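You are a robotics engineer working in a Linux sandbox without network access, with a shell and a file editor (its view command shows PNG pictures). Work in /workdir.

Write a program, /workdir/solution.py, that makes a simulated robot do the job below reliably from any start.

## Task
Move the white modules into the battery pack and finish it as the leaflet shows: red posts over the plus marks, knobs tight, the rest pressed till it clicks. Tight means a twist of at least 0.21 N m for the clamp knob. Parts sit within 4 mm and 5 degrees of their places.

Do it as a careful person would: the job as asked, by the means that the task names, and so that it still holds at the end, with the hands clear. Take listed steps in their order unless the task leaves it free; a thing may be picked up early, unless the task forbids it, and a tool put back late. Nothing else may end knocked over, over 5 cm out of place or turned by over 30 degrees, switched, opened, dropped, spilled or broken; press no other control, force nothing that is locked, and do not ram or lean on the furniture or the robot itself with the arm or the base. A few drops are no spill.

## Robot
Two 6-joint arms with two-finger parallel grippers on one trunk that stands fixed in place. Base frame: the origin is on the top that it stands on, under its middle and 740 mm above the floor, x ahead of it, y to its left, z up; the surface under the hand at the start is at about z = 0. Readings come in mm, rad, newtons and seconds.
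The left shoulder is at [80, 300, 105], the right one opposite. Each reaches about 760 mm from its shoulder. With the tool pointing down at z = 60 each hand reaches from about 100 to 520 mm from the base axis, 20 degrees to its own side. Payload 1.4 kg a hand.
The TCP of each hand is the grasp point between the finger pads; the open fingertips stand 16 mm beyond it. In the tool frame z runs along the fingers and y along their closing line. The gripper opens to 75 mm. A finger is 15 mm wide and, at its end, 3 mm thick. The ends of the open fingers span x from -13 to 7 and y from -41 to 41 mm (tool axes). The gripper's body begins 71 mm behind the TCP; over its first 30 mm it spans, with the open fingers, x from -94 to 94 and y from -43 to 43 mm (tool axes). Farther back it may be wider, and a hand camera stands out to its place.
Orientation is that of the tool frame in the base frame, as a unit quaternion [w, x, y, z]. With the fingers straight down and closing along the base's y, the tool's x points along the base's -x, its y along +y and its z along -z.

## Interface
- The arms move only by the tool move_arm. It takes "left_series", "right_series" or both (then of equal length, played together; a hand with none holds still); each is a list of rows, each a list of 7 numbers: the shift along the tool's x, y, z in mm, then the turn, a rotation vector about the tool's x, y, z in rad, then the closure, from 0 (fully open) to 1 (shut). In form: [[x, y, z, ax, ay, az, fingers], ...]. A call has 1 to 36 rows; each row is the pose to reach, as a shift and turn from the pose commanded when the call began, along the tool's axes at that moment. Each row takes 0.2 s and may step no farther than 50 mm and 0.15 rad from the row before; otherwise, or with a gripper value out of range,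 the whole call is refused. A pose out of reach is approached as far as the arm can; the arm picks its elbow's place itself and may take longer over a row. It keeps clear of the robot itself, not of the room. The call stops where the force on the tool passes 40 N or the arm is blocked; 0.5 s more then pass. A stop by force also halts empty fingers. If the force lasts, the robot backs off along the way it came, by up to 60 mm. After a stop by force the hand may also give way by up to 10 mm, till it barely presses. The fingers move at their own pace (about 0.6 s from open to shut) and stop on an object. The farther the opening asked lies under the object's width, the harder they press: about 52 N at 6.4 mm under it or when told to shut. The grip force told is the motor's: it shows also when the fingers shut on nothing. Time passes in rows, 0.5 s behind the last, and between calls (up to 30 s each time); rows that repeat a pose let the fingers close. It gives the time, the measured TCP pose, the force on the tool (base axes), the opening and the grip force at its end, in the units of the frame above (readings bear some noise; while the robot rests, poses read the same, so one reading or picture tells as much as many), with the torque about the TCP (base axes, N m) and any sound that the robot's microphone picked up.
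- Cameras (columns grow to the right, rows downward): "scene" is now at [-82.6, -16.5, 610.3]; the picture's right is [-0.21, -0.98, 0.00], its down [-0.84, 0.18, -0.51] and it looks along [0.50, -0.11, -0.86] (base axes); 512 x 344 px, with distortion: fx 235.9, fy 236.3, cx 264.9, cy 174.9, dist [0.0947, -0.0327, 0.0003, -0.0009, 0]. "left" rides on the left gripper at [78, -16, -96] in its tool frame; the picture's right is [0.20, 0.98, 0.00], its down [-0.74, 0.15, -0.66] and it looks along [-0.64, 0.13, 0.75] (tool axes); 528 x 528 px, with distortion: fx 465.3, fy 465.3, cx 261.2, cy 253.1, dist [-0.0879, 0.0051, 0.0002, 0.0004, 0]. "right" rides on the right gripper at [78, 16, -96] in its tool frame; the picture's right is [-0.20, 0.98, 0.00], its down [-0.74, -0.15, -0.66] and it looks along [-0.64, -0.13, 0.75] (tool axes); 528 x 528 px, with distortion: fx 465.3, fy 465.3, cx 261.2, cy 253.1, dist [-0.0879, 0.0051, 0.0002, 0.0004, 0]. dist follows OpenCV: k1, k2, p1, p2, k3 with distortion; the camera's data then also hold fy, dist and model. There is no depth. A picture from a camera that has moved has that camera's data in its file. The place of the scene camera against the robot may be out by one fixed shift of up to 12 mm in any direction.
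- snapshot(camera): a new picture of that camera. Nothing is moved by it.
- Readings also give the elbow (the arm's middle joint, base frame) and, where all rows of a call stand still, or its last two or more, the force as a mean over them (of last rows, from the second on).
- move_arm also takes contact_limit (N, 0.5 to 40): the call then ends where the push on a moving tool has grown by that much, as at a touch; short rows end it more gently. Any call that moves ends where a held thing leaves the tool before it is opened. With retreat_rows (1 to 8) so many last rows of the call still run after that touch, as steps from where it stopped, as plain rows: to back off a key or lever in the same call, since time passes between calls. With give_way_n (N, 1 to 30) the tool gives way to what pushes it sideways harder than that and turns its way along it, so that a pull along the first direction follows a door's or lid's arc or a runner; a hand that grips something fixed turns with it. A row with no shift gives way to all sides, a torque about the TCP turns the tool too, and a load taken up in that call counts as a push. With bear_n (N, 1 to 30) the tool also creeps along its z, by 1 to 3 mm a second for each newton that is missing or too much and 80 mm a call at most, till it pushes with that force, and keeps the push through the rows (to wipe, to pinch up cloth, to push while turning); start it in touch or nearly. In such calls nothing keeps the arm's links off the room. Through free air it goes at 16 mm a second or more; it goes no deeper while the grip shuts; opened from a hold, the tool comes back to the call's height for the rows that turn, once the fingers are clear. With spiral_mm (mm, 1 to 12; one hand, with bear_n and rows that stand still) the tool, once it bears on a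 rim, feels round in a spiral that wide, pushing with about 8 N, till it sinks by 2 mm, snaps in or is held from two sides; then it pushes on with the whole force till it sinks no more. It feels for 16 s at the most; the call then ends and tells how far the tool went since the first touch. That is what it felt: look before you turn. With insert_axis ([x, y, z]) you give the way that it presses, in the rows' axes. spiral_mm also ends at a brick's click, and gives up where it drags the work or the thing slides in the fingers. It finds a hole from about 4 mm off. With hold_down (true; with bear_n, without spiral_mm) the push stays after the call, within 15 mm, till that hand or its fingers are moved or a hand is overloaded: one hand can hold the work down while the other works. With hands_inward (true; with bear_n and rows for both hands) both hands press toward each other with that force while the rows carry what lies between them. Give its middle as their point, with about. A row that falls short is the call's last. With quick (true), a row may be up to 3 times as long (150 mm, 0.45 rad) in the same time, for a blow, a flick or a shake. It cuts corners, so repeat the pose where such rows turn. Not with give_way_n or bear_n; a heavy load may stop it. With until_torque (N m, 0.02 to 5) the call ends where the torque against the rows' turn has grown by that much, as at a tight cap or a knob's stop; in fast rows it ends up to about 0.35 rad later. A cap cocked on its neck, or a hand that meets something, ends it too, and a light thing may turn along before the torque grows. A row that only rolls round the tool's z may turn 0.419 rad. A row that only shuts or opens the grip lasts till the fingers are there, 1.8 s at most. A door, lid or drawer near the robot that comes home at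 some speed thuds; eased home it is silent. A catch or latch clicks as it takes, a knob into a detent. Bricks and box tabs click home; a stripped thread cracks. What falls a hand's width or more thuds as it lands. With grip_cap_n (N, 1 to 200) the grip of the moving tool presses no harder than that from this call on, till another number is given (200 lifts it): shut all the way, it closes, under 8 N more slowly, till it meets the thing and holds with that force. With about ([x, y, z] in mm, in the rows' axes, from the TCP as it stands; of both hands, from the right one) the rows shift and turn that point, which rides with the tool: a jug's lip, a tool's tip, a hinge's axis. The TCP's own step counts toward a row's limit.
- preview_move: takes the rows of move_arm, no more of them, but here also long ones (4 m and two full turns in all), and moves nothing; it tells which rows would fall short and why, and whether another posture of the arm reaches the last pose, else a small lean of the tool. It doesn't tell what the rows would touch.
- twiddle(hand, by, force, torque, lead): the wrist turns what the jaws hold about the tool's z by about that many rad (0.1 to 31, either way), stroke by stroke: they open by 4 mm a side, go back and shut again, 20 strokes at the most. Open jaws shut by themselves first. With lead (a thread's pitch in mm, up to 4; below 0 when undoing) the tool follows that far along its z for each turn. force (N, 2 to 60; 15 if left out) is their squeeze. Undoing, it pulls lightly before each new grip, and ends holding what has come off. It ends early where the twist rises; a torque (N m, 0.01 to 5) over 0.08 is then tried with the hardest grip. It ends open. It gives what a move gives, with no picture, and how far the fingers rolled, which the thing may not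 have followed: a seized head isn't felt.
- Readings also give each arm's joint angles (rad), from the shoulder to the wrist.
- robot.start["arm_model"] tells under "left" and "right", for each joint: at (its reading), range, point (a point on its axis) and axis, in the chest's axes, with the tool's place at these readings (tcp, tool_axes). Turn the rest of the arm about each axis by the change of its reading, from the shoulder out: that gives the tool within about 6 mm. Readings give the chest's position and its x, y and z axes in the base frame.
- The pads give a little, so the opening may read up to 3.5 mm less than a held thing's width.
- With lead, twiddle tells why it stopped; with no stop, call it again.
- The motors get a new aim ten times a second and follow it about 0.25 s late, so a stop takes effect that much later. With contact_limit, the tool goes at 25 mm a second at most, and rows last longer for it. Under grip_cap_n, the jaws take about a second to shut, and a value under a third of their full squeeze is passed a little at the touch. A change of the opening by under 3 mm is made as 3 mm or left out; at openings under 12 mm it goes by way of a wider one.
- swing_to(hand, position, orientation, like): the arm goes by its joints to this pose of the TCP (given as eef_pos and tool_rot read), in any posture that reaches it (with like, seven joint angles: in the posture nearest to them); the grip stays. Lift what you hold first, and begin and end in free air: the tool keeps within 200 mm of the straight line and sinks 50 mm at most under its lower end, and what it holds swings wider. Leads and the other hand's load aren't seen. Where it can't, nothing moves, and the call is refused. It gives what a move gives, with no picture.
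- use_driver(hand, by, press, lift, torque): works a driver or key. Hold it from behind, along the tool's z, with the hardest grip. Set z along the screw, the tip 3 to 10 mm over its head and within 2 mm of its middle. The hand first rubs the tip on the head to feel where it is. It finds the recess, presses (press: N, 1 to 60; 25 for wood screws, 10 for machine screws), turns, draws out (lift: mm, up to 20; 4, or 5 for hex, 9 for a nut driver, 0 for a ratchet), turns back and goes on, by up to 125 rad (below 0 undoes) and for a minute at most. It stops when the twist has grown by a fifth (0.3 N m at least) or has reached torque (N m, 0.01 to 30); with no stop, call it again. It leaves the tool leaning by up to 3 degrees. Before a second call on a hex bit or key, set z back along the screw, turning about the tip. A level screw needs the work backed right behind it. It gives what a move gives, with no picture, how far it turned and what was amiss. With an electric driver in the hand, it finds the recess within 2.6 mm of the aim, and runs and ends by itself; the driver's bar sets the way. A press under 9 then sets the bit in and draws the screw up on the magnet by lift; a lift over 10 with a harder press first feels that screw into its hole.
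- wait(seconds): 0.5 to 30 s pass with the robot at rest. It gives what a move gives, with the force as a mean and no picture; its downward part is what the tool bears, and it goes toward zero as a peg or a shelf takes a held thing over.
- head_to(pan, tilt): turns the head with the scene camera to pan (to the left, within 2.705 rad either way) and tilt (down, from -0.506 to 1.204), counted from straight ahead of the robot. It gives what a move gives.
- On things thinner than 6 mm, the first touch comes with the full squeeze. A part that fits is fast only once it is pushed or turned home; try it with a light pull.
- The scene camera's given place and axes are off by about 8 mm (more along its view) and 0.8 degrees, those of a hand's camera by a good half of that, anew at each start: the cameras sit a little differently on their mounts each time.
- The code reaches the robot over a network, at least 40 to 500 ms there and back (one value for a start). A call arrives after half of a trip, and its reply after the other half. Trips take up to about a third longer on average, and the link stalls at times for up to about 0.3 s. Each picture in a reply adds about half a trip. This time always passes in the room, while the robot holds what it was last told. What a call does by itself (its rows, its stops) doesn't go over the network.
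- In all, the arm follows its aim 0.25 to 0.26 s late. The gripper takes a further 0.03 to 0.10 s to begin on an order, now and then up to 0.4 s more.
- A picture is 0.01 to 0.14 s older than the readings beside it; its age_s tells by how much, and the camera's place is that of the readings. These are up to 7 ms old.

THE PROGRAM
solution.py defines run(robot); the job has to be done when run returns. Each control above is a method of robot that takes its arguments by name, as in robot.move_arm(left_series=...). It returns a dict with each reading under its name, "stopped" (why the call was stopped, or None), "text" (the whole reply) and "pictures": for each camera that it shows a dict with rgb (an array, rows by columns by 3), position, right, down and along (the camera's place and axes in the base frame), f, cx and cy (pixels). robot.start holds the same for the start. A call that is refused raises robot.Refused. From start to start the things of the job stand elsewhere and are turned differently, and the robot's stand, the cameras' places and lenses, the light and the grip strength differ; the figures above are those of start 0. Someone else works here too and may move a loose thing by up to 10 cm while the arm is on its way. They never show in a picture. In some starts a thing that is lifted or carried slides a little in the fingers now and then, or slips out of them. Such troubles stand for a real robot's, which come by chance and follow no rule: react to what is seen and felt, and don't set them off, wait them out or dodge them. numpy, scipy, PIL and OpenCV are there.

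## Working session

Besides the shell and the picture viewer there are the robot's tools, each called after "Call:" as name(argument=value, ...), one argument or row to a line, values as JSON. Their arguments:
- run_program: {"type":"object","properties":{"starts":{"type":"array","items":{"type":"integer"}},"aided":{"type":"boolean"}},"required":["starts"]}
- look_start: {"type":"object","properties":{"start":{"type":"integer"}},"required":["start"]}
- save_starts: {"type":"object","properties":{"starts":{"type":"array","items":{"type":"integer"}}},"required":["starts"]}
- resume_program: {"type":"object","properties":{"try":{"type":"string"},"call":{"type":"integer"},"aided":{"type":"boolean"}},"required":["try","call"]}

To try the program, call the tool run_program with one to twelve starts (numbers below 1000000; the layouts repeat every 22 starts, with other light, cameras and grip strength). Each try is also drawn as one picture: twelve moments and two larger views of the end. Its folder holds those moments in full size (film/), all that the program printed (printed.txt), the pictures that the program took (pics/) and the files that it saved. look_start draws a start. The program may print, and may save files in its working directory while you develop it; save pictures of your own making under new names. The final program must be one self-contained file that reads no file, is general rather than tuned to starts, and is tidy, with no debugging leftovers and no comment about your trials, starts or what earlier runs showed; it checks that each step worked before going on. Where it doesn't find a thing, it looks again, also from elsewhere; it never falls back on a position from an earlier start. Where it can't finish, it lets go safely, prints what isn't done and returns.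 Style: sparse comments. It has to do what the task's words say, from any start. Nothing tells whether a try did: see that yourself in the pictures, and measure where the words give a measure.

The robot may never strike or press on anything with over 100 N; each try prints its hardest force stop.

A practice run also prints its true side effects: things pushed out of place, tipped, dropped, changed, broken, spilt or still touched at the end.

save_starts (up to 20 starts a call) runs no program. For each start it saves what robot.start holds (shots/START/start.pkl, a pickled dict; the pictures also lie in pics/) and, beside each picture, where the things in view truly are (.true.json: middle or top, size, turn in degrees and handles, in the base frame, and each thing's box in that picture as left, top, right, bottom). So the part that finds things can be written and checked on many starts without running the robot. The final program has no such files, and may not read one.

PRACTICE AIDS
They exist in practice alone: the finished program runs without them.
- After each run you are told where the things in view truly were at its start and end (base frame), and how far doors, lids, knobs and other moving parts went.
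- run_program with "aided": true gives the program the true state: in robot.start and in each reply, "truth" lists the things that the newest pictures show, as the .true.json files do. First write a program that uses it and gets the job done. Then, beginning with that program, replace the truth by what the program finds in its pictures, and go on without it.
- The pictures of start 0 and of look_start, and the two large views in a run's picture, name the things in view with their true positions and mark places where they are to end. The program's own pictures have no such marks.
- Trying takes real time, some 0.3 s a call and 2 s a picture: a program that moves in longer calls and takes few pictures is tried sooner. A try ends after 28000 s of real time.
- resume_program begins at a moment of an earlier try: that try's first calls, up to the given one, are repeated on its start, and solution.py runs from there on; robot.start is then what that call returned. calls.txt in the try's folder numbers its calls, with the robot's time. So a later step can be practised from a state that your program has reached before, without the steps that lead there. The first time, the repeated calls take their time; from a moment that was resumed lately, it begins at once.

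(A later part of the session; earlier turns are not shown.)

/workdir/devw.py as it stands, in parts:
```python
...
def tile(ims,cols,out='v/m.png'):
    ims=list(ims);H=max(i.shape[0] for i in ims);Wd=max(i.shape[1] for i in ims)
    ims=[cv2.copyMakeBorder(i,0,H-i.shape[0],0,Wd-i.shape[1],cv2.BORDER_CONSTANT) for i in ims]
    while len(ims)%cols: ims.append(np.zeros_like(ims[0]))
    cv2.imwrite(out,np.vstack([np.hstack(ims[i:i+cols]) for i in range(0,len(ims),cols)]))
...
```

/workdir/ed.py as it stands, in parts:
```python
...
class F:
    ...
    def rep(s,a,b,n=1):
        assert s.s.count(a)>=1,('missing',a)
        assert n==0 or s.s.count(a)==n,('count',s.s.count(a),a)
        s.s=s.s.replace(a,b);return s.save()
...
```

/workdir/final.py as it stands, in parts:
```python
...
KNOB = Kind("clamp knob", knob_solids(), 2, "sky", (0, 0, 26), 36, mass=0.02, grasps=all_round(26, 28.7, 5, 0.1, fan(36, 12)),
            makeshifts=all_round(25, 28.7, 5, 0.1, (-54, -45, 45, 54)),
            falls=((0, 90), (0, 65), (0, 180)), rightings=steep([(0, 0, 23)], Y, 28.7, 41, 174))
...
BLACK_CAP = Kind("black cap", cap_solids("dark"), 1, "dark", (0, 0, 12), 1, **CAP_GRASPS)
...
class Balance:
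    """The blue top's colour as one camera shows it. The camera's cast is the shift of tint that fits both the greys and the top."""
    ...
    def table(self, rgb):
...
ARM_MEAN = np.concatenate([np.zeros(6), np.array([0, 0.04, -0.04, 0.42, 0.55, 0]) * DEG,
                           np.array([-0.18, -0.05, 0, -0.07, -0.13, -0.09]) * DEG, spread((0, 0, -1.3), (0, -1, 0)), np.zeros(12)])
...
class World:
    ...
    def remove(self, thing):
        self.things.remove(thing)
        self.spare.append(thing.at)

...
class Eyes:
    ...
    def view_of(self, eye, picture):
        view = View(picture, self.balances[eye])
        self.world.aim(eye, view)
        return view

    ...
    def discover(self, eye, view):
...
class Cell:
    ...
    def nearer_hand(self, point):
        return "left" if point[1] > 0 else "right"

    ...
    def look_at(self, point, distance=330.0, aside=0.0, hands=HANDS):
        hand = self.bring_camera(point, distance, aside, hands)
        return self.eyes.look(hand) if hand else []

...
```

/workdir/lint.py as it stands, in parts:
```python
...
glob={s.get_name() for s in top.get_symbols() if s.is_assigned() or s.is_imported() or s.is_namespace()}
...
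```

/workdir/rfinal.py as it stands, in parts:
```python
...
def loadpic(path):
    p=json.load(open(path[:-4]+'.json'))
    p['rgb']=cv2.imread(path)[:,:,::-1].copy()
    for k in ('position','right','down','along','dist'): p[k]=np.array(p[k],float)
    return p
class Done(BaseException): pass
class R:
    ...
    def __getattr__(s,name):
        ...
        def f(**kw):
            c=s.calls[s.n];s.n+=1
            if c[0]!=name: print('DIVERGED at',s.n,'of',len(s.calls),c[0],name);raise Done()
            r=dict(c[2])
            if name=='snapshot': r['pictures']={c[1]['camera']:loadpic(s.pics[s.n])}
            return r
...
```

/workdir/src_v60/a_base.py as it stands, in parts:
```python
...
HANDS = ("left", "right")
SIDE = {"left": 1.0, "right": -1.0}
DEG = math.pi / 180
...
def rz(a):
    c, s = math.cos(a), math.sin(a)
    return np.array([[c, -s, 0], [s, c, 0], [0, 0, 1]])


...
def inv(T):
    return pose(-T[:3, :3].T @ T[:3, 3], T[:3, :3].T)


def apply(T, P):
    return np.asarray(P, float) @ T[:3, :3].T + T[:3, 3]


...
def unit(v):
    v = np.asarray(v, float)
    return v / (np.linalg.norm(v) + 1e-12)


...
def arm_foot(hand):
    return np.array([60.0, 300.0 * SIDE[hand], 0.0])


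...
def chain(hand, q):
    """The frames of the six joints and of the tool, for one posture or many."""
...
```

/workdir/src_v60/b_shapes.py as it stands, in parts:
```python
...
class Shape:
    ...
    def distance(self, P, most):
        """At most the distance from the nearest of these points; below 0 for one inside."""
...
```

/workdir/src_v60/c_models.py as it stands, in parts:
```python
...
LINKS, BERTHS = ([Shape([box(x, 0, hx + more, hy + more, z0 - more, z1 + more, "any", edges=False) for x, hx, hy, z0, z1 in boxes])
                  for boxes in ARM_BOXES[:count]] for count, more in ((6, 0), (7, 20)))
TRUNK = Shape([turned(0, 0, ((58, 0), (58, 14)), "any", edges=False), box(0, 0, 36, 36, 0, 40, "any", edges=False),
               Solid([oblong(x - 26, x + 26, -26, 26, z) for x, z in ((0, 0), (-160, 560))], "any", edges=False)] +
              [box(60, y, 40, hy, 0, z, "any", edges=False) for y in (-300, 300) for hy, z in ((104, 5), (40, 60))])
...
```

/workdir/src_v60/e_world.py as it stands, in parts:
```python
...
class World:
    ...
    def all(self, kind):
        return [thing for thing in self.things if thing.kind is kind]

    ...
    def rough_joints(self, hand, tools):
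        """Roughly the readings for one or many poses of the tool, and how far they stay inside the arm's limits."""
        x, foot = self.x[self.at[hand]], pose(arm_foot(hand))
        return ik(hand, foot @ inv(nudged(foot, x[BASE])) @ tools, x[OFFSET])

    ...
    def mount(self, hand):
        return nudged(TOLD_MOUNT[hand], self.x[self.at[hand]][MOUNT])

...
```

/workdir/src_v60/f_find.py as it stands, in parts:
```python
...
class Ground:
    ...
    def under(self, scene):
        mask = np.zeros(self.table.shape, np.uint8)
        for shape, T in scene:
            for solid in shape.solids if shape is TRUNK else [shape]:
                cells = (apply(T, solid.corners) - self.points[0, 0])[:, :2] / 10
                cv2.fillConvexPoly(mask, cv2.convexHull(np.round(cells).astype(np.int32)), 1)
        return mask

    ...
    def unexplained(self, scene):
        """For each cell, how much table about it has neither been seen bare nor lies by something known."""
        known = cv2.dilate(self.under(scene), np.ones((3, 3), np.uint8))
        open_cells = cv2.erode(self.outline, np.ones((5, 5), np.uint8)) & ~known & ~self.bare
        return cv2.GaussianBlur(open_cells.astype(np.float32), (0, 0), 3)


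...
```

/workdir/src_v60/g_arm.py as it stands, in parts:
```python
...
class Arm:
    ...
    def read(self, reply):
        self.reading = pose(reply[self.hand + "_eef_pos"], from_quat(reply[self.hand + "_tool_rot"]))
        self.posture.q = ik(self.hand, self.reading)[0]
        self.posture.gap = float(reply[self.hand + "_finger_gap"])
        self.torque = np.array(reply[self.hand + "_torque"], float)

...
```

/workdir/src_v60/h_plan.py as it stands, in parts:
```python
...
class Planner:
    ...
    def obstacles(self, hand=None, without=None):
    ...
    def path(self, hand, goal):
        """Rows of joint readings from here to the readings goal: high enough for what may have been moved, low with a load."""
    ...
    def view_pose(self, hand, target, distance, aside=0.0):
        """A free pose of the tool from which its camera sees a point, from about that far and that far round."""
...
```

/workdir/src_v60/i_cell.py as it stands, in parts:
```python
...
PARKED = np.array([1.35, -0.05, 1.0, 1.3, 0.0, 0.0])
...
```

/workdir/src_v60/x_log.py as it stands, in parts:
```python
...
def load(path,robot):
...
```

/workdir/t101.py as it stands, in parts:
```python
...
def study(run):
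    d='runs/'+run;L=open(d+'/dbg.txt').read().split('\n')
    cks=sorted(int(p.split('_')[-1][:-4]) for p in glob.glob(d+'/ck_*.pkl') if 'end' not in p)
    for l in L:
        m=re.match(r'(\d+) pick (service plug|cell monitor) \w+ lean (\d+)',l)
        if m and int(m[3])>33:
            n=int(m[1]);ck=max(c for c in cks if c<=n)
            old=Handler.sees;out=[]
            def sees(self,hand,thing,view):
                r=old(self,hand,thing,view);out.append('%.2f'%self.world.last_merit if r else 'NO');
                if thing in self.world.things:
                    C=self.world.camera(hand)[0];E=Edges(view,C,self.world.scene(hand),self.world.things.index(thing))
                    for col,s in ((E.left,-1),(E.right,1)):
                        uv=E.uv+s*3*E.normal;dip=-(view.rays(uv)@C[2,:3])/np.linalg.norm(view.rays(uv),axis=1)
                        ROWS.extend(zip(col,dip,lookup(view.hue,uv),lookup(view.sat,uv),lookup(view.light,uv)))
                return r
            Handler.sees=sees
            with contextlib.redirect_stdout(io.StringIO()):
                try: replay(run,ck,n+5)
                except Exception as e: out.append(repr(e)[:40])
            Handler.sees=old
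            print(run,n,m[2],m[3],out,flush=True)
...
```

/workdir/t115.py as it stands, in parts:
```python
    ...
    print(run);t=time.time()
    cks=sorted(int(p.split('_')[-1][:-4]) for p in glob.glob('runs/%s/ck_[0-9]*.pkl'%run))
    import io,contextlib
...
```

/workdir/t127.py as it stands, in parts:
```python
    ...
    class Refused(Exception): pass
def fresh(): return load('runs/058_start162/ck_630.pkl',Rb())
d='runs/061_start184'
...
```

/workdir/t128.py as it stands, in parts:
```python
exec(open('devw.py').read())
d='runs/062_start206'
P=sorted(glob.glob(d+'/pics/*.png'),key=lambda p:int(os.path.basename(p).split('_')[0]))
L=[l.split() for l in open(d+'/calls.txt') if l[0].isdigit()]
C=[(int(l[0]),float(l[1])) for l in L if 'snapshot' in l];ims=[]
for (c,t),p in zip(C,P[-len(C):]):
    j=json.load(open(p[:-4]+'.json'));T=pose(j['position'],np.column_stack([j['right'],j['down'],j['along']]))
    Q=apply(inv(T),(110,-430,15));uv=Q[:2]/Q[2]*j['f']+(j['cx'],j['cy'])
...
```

View /workdir/v/m.png

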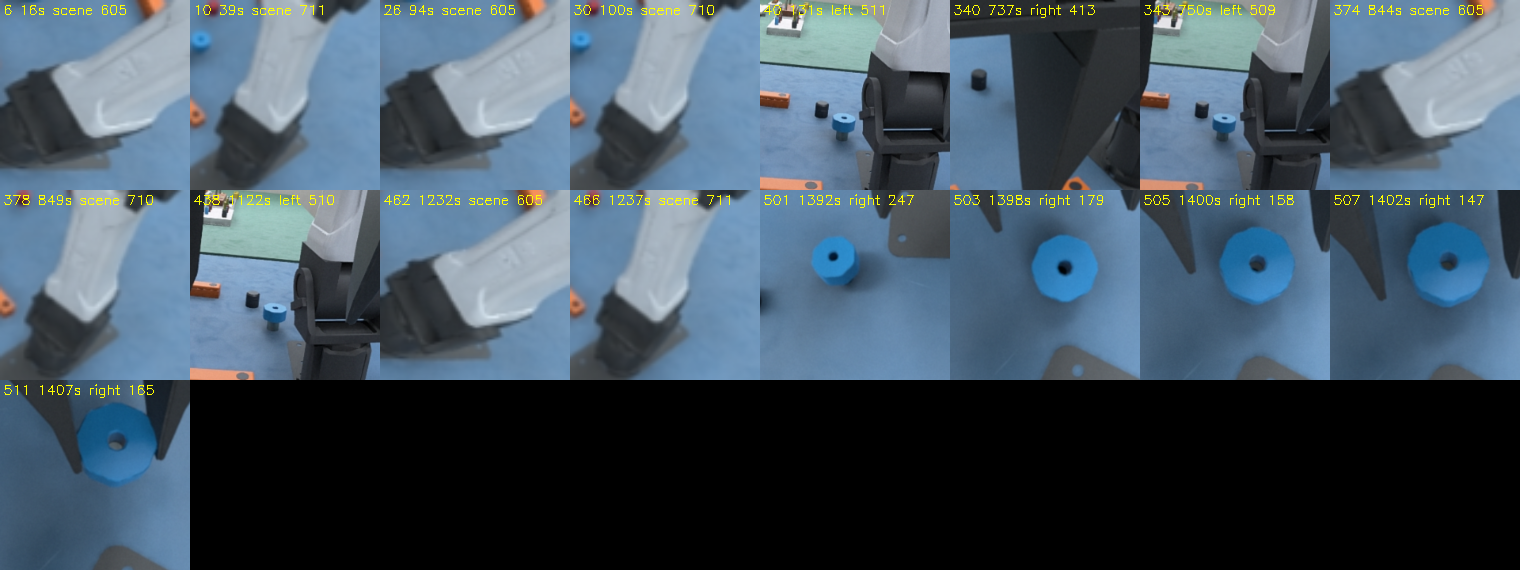

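```bash
cd /workdir; export OMP_NUM_THREADS=1 OPENBLAS_NUM_THREADS=1; grep -n "def scene" -A14 src/e_world.py; grep -n "def aim" -A16 src/e_world.py; grep -n "valid" src/d_view.py src/e_world.py; ls runs/058_start162/*.pkl | tr '\n' ' '; grep -n "search\|leaflet" runs/058_start162/printed.txt | head -30
cat > t129.py <<'E'
exec(open('devw.py').read())
class Rb:
    class Refused(Exception): pass
ims=[]
for d in ('runs/058_start162','runs/058_start157','runs/058_start160'):
    ck=sorted(glob.glob(d+'/ck_*.pkl'),key=lambda p:int(p.split('ck_')[1][:-4]))[1]
    job=load(ck,Rb());g=job.eyes.ground
    u=g.unexplained(job.planner.obstacles())
    im=np.dstack([g.bare*120,g.outline*60+g.under(job.planner.obstacles())*150,u*255]).astype(np.uint8)
    im=cv2.resize(im.transpose(1,0,2)[::-1,::-1],None,fx=6,fy=6,interpolation=cv2.INTER_NEAREST)
    for x,y in ((110,-430),(139,-498)): cv2.circle(im,(int((950-y)*0.6+3),int((850-x)*0.6+3)),8,(255,255,255),1)
    cv2.putText(im,ck,(3,14),0,0.5,(0,255,255),1);ims.append(im)
tile(ims,1)
E
python t129.py
```

```text
170:    def scene(self, eye):
171-        return [(thing.shape, self.where(thing)) for thing in self.things] + self.robot_parts(eye)
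172-
173-    def aim(self, eye, view):
174-        """Takes in where a camera stood for a picture."""
175-        if eye in HANDS:
176-            arm = self.arms[eye]
177-            arm.q = ik(eye, view.told @ inv(TOLD_MOUNT[eye]))[0]
178-            moved = 9.0 if arm.seen_at is None else np.abs(arm.q - arm.seen_at).max()
179-            keep, arm.seen_at = math.exp(-moved / 0.5 - 0.1 * (moved > 0.002)), arm.q
180-            at = slice(self.at[eye].start + SLACK.start, self.at[eye].start + SLACK.stop)
181-            self.x[at] *= keep
182-            self.P[at] *= keep
183-            self.P[:, at] *= keep
184-            self.loosen(at, ARM_SD[SLACK] * math.sqrt(1 - keep ** 2))
173:    def aim(self, eye, view):
174-        """Takes in where a camera stood for a picture."""
175-        if eye in HANDS:
176-            arm = self.arms[eye]
177-            arm.q = ik(eye, view.told @ inv(TOLD_MOUNT[eye]))[0]
178-            moved = 9.0 if arm.seen_at is None else np.abs(arm.q - arm.seen_at).max()
179-            keep, arm.seen_at = math.exp(-moved / 0.5 - 0.1 * (moved > 0.002)), arm.q
180-            at = slice(self.at[eye].start + SLACK.start, self.at[eye].start + SLACK.stop)
181-            self.x[at] *= keep
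182-            self.P[at] *= keep
183-            self.P[:, at] *= keep
184-            self.loosen(at, ARM_SD[SLACK] * math.sqrt(1 - keep ** 2))
185-        else:
186-            if self.head is not None:
187-                self.loosen(self.at[eye], spread(8, 0.7) * angle_between(self.head, view.told))
188-            self.head = view.told
189-
src/d_view.py:54:        self.valid = ((mx > 1) & (my > 1) & (mx < self.w - 2) & (my < self.h - 2)).astype(np.float32)
src/d_view.py:55:        self.valid[[0, 1, -2, -1]] = self.valid[:, [0, 1, -2, -1]] = 0
src/d_view.py:147:        keep = np.flatnonzero(keep if border else keep & (lookup(view.valid, uv) > 0.99))
src/d_view.py:187:        score *= (here >= before) & (here > after) & (lookup(view.valid, line) > 0.99)
src/d_view.py:214:        inside = lookup(view.valid, uv[k])
runs/058_start162/ck_0.pkl runs/058_start162/ck_102.pkl runs/058_start162/ck_112.pkl runs/058_start162/ck_128.pkl runs/058_start162/ck_137.pkl runs/058_start162/ck_146.pkl runs/058_start162/ck_158.pkl runs/058_start162/ck_168.pkl runs/058_start162/ck_178.pkl runs/058_start162/ck_191.pkl runs/058_start162/ck_201.pkl runs/058_start162/ck_213.pkl runs/058_start162/ck_222.pkl runs/058_start162/ck_235.pkl runs/058_start162/ck_244.pkl runs/058_start162/ck_256.pkl runs/058_start162/ck_265.pkl runs/058_start162/ck_282.pkl runs/058_start162/ck_291.pkl runs/058_start162/ck_308.pkl runs/058_start162/ck_318.pkl runs/058_start162/ck_330.pkl runs/058_start162/ck_339.pkl runs/058_start162/ck_348.pkl runs/058_start162/ck_361.pkl runs/058_start162/ck_373.pkl runs/058_start162/ck_429.pkl runs/058_start162/ck_494.pkl runs/058_start162/ck_519.pkl runs/058_start162/ck_53.pkl runs/058_start162/ck_530.pkl runs/058_start162/ck_544.pkl runs/058_start162/ck_554.pkl runs/058_start162/ck_568.pkl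 runs/058_start162/ck_577.pkl runs/058_start162/ck_586.pkl runs/058_start162/ck_595.pkl runs/058_start162/ck_609.pkl runs/058_start162/ck_619.pkl runs/058_start162/ck_63.pkl runs/058_start162/ck_630.pkl runs/058_start162/ck_639.pkl runs/058_start162/ck_651.pkl runs/058_start162/ck_660.pkl runs/058_start162/ck_669.pkl runs/058_start162/ck_680.pkl runs/058_start162/ck_691.pkl runs/058_start162/ck_700.pkl runs/058_start162/ck_714.pkl runs/058_start162/ck_723.pkl runs/058_start162/ck_78.pkl runs/058_start162/ck_783.pkl runs/058_start162/ck_792.pkl runs/058_start162/ck_87.pkl runs/058_start162/ck_end.pkl runs/058_start162/lags.pkl runs/058_start162/log.pkl Traceback (most recent call last):
  File "/workdir/t129.py", line 6, in <module>
    ck=sorted(glob.glob(d+'/ck_*.pkl'),key=lambda p:int(p.split('ck_')[1][:-4]))[1]
       ~~~~~~^^^^^^^^^^^^^^^^^^^^^^^^^^^^^^^^^^^^^^^^^^^^^^^^^^^^^^^^^^^^^^^^^^^
  File "/workdir/t129.py", line 6, in <lambda>
    ck=sorted(glob.glob(d+'/ck_*.pkl'),key=lambda p:int(p.split('ck_')[1][:-4]))[1]
                                                    ~~~^^^^^^^^^^^^^^^^^^^^^^^^
ValueError: invalid literal for int() with base 10: 'end'
```

View /workdir/v/m.png

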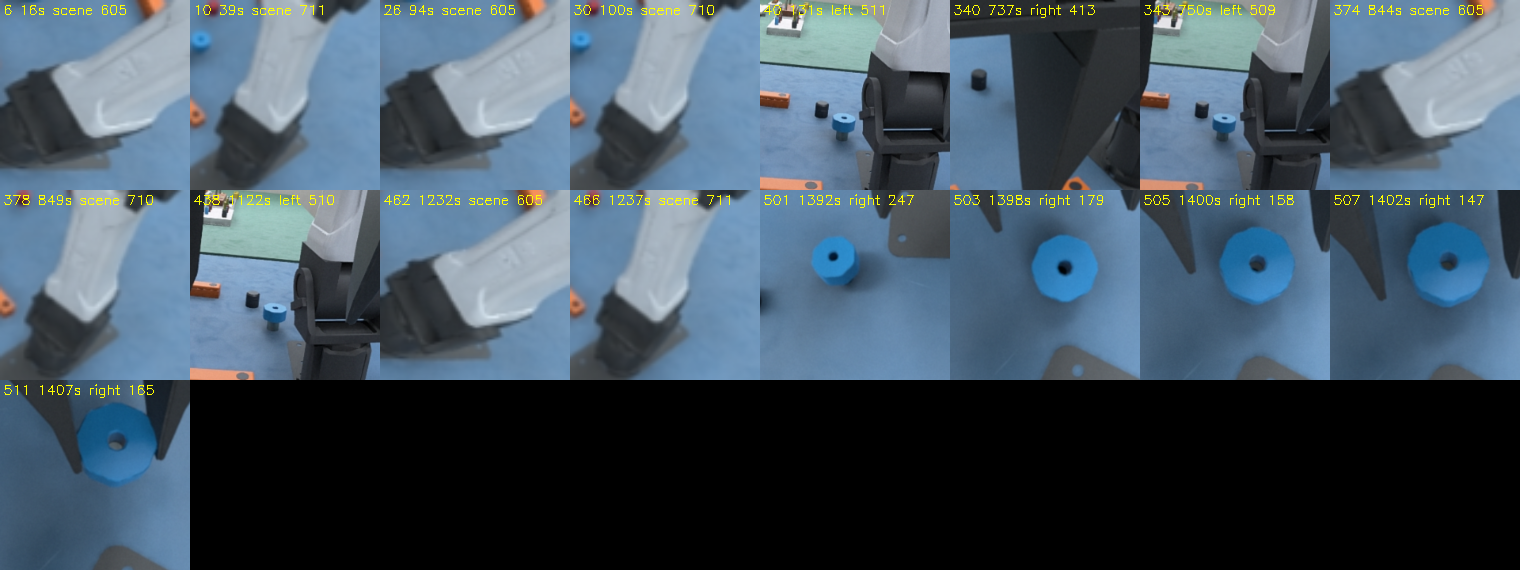

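```bash
cd /workdir; export OMP_NUM_THREADS=1 OPENBLAS_NUM_THREADS=1
cat > t129.py <<'E'
exec(open('devw.py').read())
class Rb:
    class Refused(Exception): pass
ims=[]
def px(x,y): return (int((950-y)*0.6+3),int((850-x)*0.6+3))
for d in ('runs/058_start162','runs/058_start157'):
    ck=sorted(glob.glob(d+'/ck_[0-9]*.pkl'),key=lambda p:int(p.split('ck_')[1][:-4]))[1]
    job=load(ck,Rb());g=job.eyes.ground
    u=g.unexplained(job.planner.obstacles())
    im=np.dstack([g.bare*120,g.outline*60+g.under(job.planner.obstacles())*150,u*255]).astype(np.uint8)
    im=cv2.resize(im.transpose(1,0,2)[::-1,::-1],None,fx=6,fy=6,interpolation=cv2.INTER_NEAREST)
    for x,y in ((110,-430),(139,-498)): cv2.circle(im,px(x,y),8,(255,255,255),1)
    cv2.putText(im,ck,(3,14),0,0.5,(0,255,255),1);ims.append(im)
d='runs/062_start206'
P=sorted(glob.glob(d+'/pics/*.png'),key=lambda p:int(os.path.basename(p).split('_')[0]))
L=[l.split() for l in open(d+'/calls.txt') if l[0].isdigit()]
C=[(int(l[0]),float(l[1])) for l in L if 'snapshot' in l];im=ims[0].copy()//2;n=0
for (c,t),p in zip(C,P[-len(C):]):
    if (30<c<60 or 338<c<503) and 'scene' not in p:
        j=json.load(open(p[:-4]+'.json'));r=np.array(j['along'])-0.2*np.array(j['down']);o=np.array(j['position']);q=o-r*o[2]/r[2]
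        cv2.putText(im,str(c),px(q[0],q[1]),0,0.4,(0,255,255) if 'left' in p else (255,255,255),1);print(c,p[-9:-4],q[:2].round(),end='; ')
ims.append(im);tile(ims,1)
E
python t129.py
```

```text
32 _left [280. 400.]; 35 right [ 259. -687.]; 37 right [ 245. -539.]; 40 _left [ 134. -330.]; 43 right [ -12. -861.]; 45 right [ 132. -844.]; 47 right [-176. -835.]; 49 right [ 314. -812.]; 54 right [ 86. 544.]; 58 _left [ 51. 700.]; 340 right [ 273. -256.]; 343 _left [ 136. -340.]; 346 _left [ 26. 742.]; 348 _left [-120.  685.]; 350 _left [212. 686.]; 353 right [  67. -873.]; 355 right [-208. -821.]; 358 _left [340. 661.]; 360 _left [-139.  212.]; 363 right [-167. -179.]; 366 _left [-108.  412.]; 369 right [-181. -431.]; 371 right [ 172. -865.]; 380 _left [-111.  531.]; 384 right [-254.  367.]; 387 right [ 325. -836.]; 389 right [-182. -697.]; 391 right [ -47. -923.]; 394 _left [110. 653.]; 396 _left [ 15. 815.]; 400 right [-209.  -86.]; 404 right [-191. -294.]; 407 _left [-20. 655.]; 410 right [-169. -545.]; 413 _left [131. 773.]; 415 _left [451. 655.]; 417 _left [-129.  121.]; 420 _left [-122.  751.]; 422 _left [692. 344.]; 425 right [ 453. -809.]; 427 right [ 724. -624.]; 430 _left [ 42. 724.]; 432 _left [-132.  683.]; 434 _left [209. 685.]; 438 _left [ 136. -337.]; 441 right [  66. -875.]; 443 right [-206. -821.]; 446 _left [344. 668.]; 448 _left [-140.  211.]; 451 _left [-122.  406.]; 454 right [ 192. -856.]; 456 right [-180. -459.]; 459 _left [-109.  539.]; 469 right [-195.  -69.]; 475 right [-248.  363.]; 478 right [ 327. -836.]; 480 right [-182. -697.]; 482 right [ -47. -922.]; 485 _left [109. 652.]; 487 _left [ 13. 815.]; 489 _left [-42. 665.]; 491 _left [132. 778.]; 493 _left [449. 652.]; 496 _left [-126.  131.]; 499 right [-190. -552.]; 501 right [  91. -469.]; 
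```

View /workdir/v/m.png

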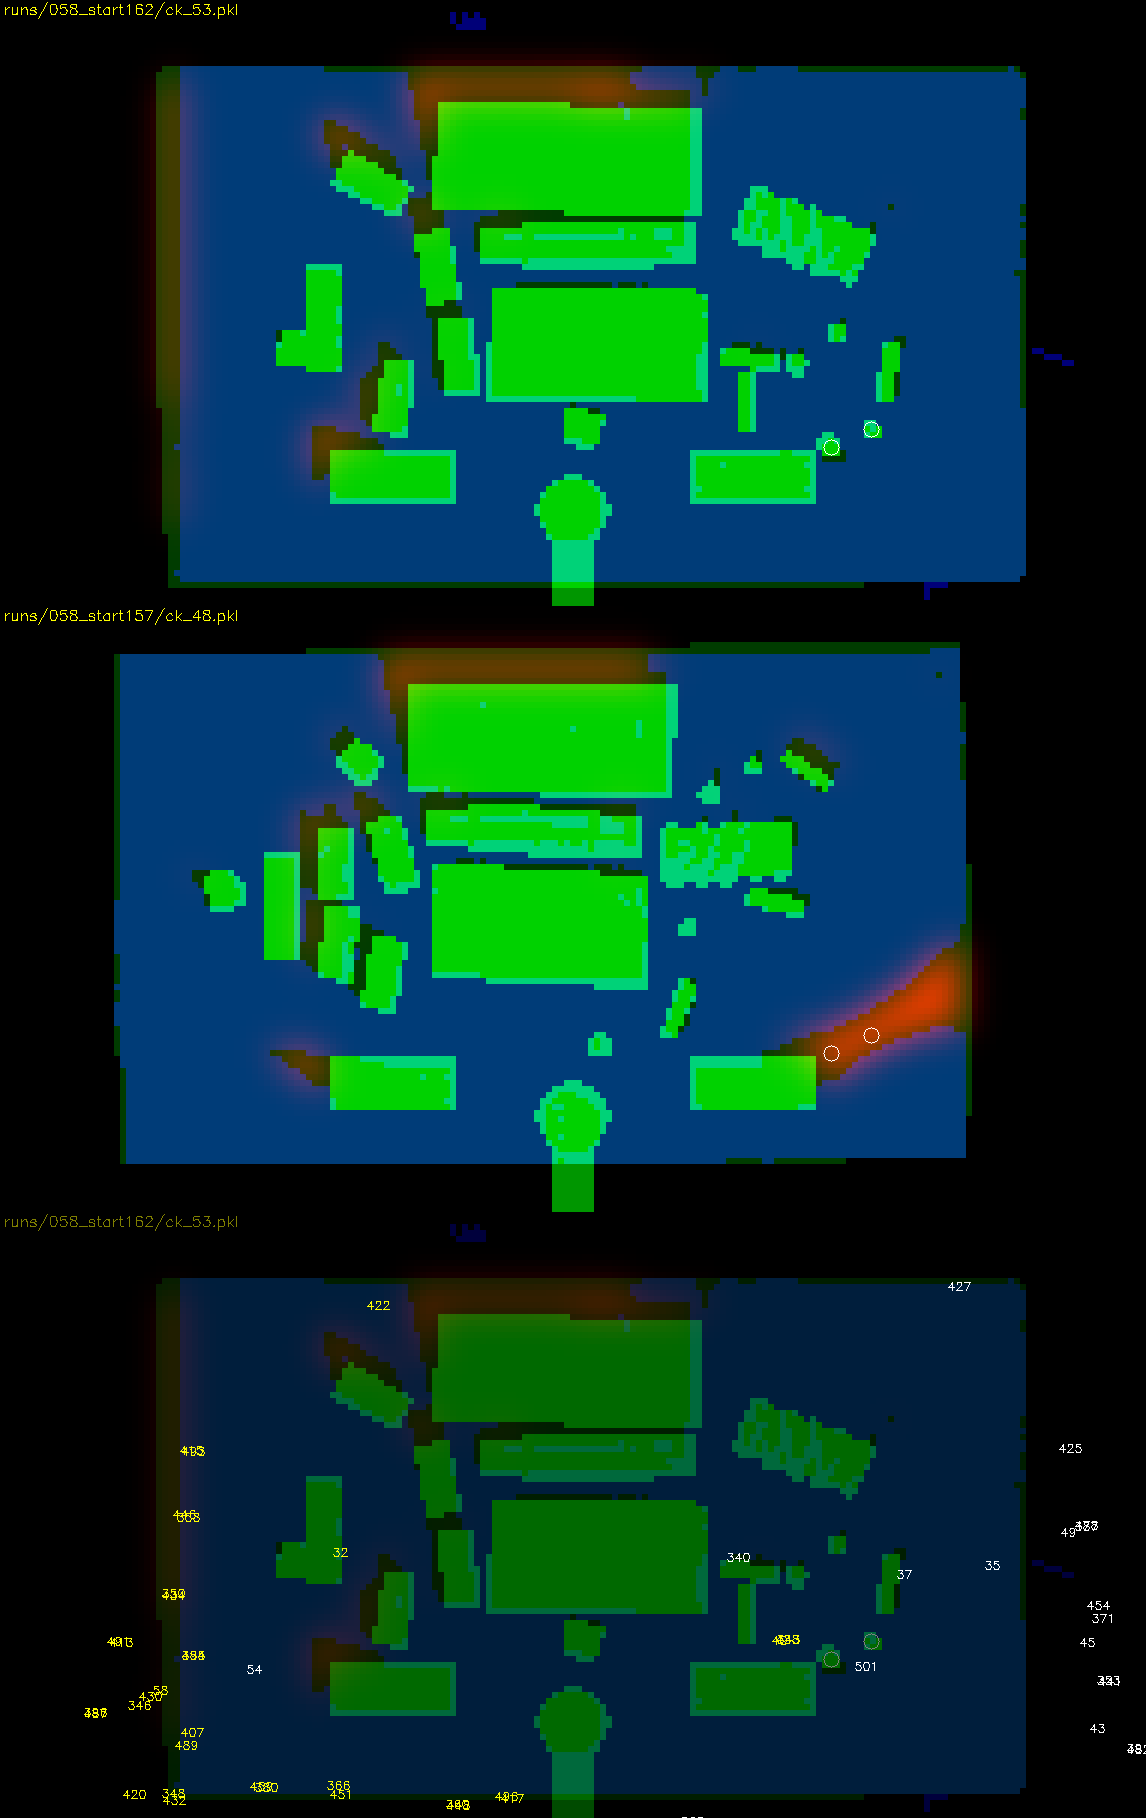

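```bash
cd /workdir; export OMP_NUM_THREADS=1 OPENBLAS_NUM_THREADS=1
cat > t130.py <<'E'
exec(open('devw.py').read())
class Rb:
    class Refused(Exception): pass
job=load('runs/058_start162/ck_53.pkl',Rb());W=job.world;pl=job.planner
print(arm_foot('right'))
for h in HANDS: W.arms[h].q=PARKED*(SIDE[h],1,1,1,1,1)
def clear(hand,T,p):
    eye=apply(T,W.mount(hand)[:3,3]);q=W.rough_joints(hand,T)[0]
    line=np.linspace(eye,p,30)[:-1];Q=apply(inv(T@W.mount(hand)),p)
    own=list(zip(LINKS,chain(hand,q)))[:2]+[(TRUNK,np.eye(4))]
    return all(s.distance(apply(inv(at),line),15)>2 for s,at in own) and max(abs(Q[:2]/Q[2]))<0.5
for a in (-100,-80,-60,-30,0,30,60,80):
    row=[]
    for r in (110,130,150,170,190,210):
        u=rz(a*DEG)@X;p=arm_foot('right')*(1,1,0)+r*u
        Ts=[pl.view_pose('right',p,330,s) for s in (0,0.8,-0.8)]
        near=arm_foot('right')*(1,1,0)+135*u+(0,0,15)
        row.append(''.join('-' if T is None else 'Y' if clear('right',T,near) else 'n' for T in Ts))
    print(a,row)
E
time timeout 200 python t130.py
```

```text
[  60. -300.    0.]
-100 ['---', '---', '---', 'YYY', 'YYY', 'YYY']
-80 ['---', '---', '---', 'YYY', 'YYY', 'YYY']
-60 ['---', '---', '---', 'YYY', 'YYY', 'YYY']
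-30 ['---', '---', '---', 'YYY', 'YYY', 'YYY']
0 ['---', '---', '---', '---', 'YYY', 'YYY']
30 ['---', '---', '---', '---', 'YYY', 'YYY']
60 ['---', '---', '---', 'YYY', 'YYY', 'YYY']
80 ['---', '---', '---', 'YYY', 'YYY', 'YYY']
real	0m2.808s
user	0m2.661s
sys	0m0.139s
```

```bash
cd /workdir; export OMP_NUM_THREADS=1 OPENBLAS_NUM_THREADS=1
grep -n "def unit" -A3 src/a_base.py
cat > e62.py <<'E'
from ed import F
F('i').rep("""            self.look_at(place, 330, (0, 0.8, -0.8)[count % 3])
""","""            self.look_at(self.off_shoulder(place), 330, (0, 0.8, -0.8)[count % 3])
""")
F('i').rep("""    def bring_camera(self""","""    def off_shoulder(self, place):
        \"\"\"A place on the table or, where it is too close to an arm for that arm's camera, the nearest one to aim at.\"\"\"
        away = place - arm_foot(self.nearer_hand(place)) + X
        return place + unit(away) * max(195 - np.linalg.norm(away), 0)

    def bring_camera(self""")
E
python e62.py; python mkfinal.py; python lint.py | grep -v "unused local" | head -5; diff final_v60.py final.py
cat > t131.py <<'E'
exec(open('devw.py').read())
class Rb:
    class Refused(Exception): pass
job=load('runs/058_start162/ck_53.pkl',Rb())
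for p in ((60,-300,0),(110,-410,0),(110,430,0),(400,0,0),(60,300,0),(0,-200,0)):
    q=job.off_shoulder(np.array(p,float));h=job.nearer_hand(q);print(p,q,h,job.planner.view_pose(h,q,330) is not None)
# discovery in a real picture from such an aim
d='runs/062_start206'
P=sorted(glob.glob(d+'/pics/*.png'),key=lambda p:int(os.path.basename(p).split('_')[0]))
C=[int(l.split()[0]) for l in open(d+'/calls.txt') if 'snapshot' in l];pic=dict(zip(C,P[-len(C):]))
E=job.eyes;W=job.world
for t in W.all(KNOB)+W.all(BLACK_CAP): W.remove(t)
W.x[W.at['right']]=ARM_MEAN;E.balances['right']=Balance()
for k in [k for k in C if 'right' in pic[k]][:14]: E.balances['right'].table(loadpic(pic[k])['rgb'])
print([(t,t.T[:3,3]) for t in E.discover('right',E.view_of('right',loadpic(pic[501])))])
E
python t131.py; timeout 100 python - <<'E'
import sys
sys.argv=['x','runs/058_start157','157']
s=open('rfinal.py').read().replace("c=s.calls[s.n];s.n+=1","c=s.calls[s.n];s.n+=1\n            if s.n>70: raise Done()")
exec(s)
E
```

```text
74:def unit(v):
75-    v = np.asarray(v, float)
76-    return v / (np.linalg.norm(v) + 1e-12)
77-
2898 lines; leftovers: []
unused globals ['run']
attrs stored never read []
methods never used []
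read never stored ['Refused', 'as_matrix', 'as_quat', 'as_rotvec', 'cached_property', 'choice', 'default_rng', 'from_euler', 'from_matrix', 'from_quat', 'from_rotvec', 'grasp', 'head_to', 'integers', 'islice', 'lru_cache', 'namedtuple', 'partial', 'product', 'reduceat', 'snapshot', 'start', 'stop', 'suppress', 'tools', 'uniform', 'vertices']
comments:
2218a2219,2223
>     def off_shoulder(self, place):
>         """A place on the table or, where it is too close to an arm for that arm's camera, the nearest one to aim at."""
>         away = place - arm_foot(self.nearer_hand(place)) + X
>         return place + unit(away) * max(195 - np.linalg.norm(away), 0)
> 
2278c2283
<             self.look_at(place, 330, (0, 0.8, -0.8)[count % 3])
---
>             self.look_at(self.off_shoulder(place), 330, (0, 0.8, -0.8)[count % 3])
(60, -300, 0) [ 254. -300.    0.] right True
(110, -410, 0) [ 141.02 -476.91    0.  ] right True
(110, 430, 0) [130.22 481.53   0.  ] left True
(400, 0, 0) [400.   0.   0.] right True
(60, 300, 0) [254. 300.   0.] left True
(0, -200, 0) [ -40.09 -132.05    0.  ] right True
[(clamp knob, array([  96.8 , -442.96,    0.02])), (black cap, array([ 127.75, -514.69,    0.01]))]
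71 835 36s
```

```bash
cd /workdir; cp final.py final_v61.py; rm -rf src_v61; cp -r src src_v61; cp final.py solution.py; python -m py_compile solution.py; cmp solution.py final_v61.py
```

```text
(no output)
```

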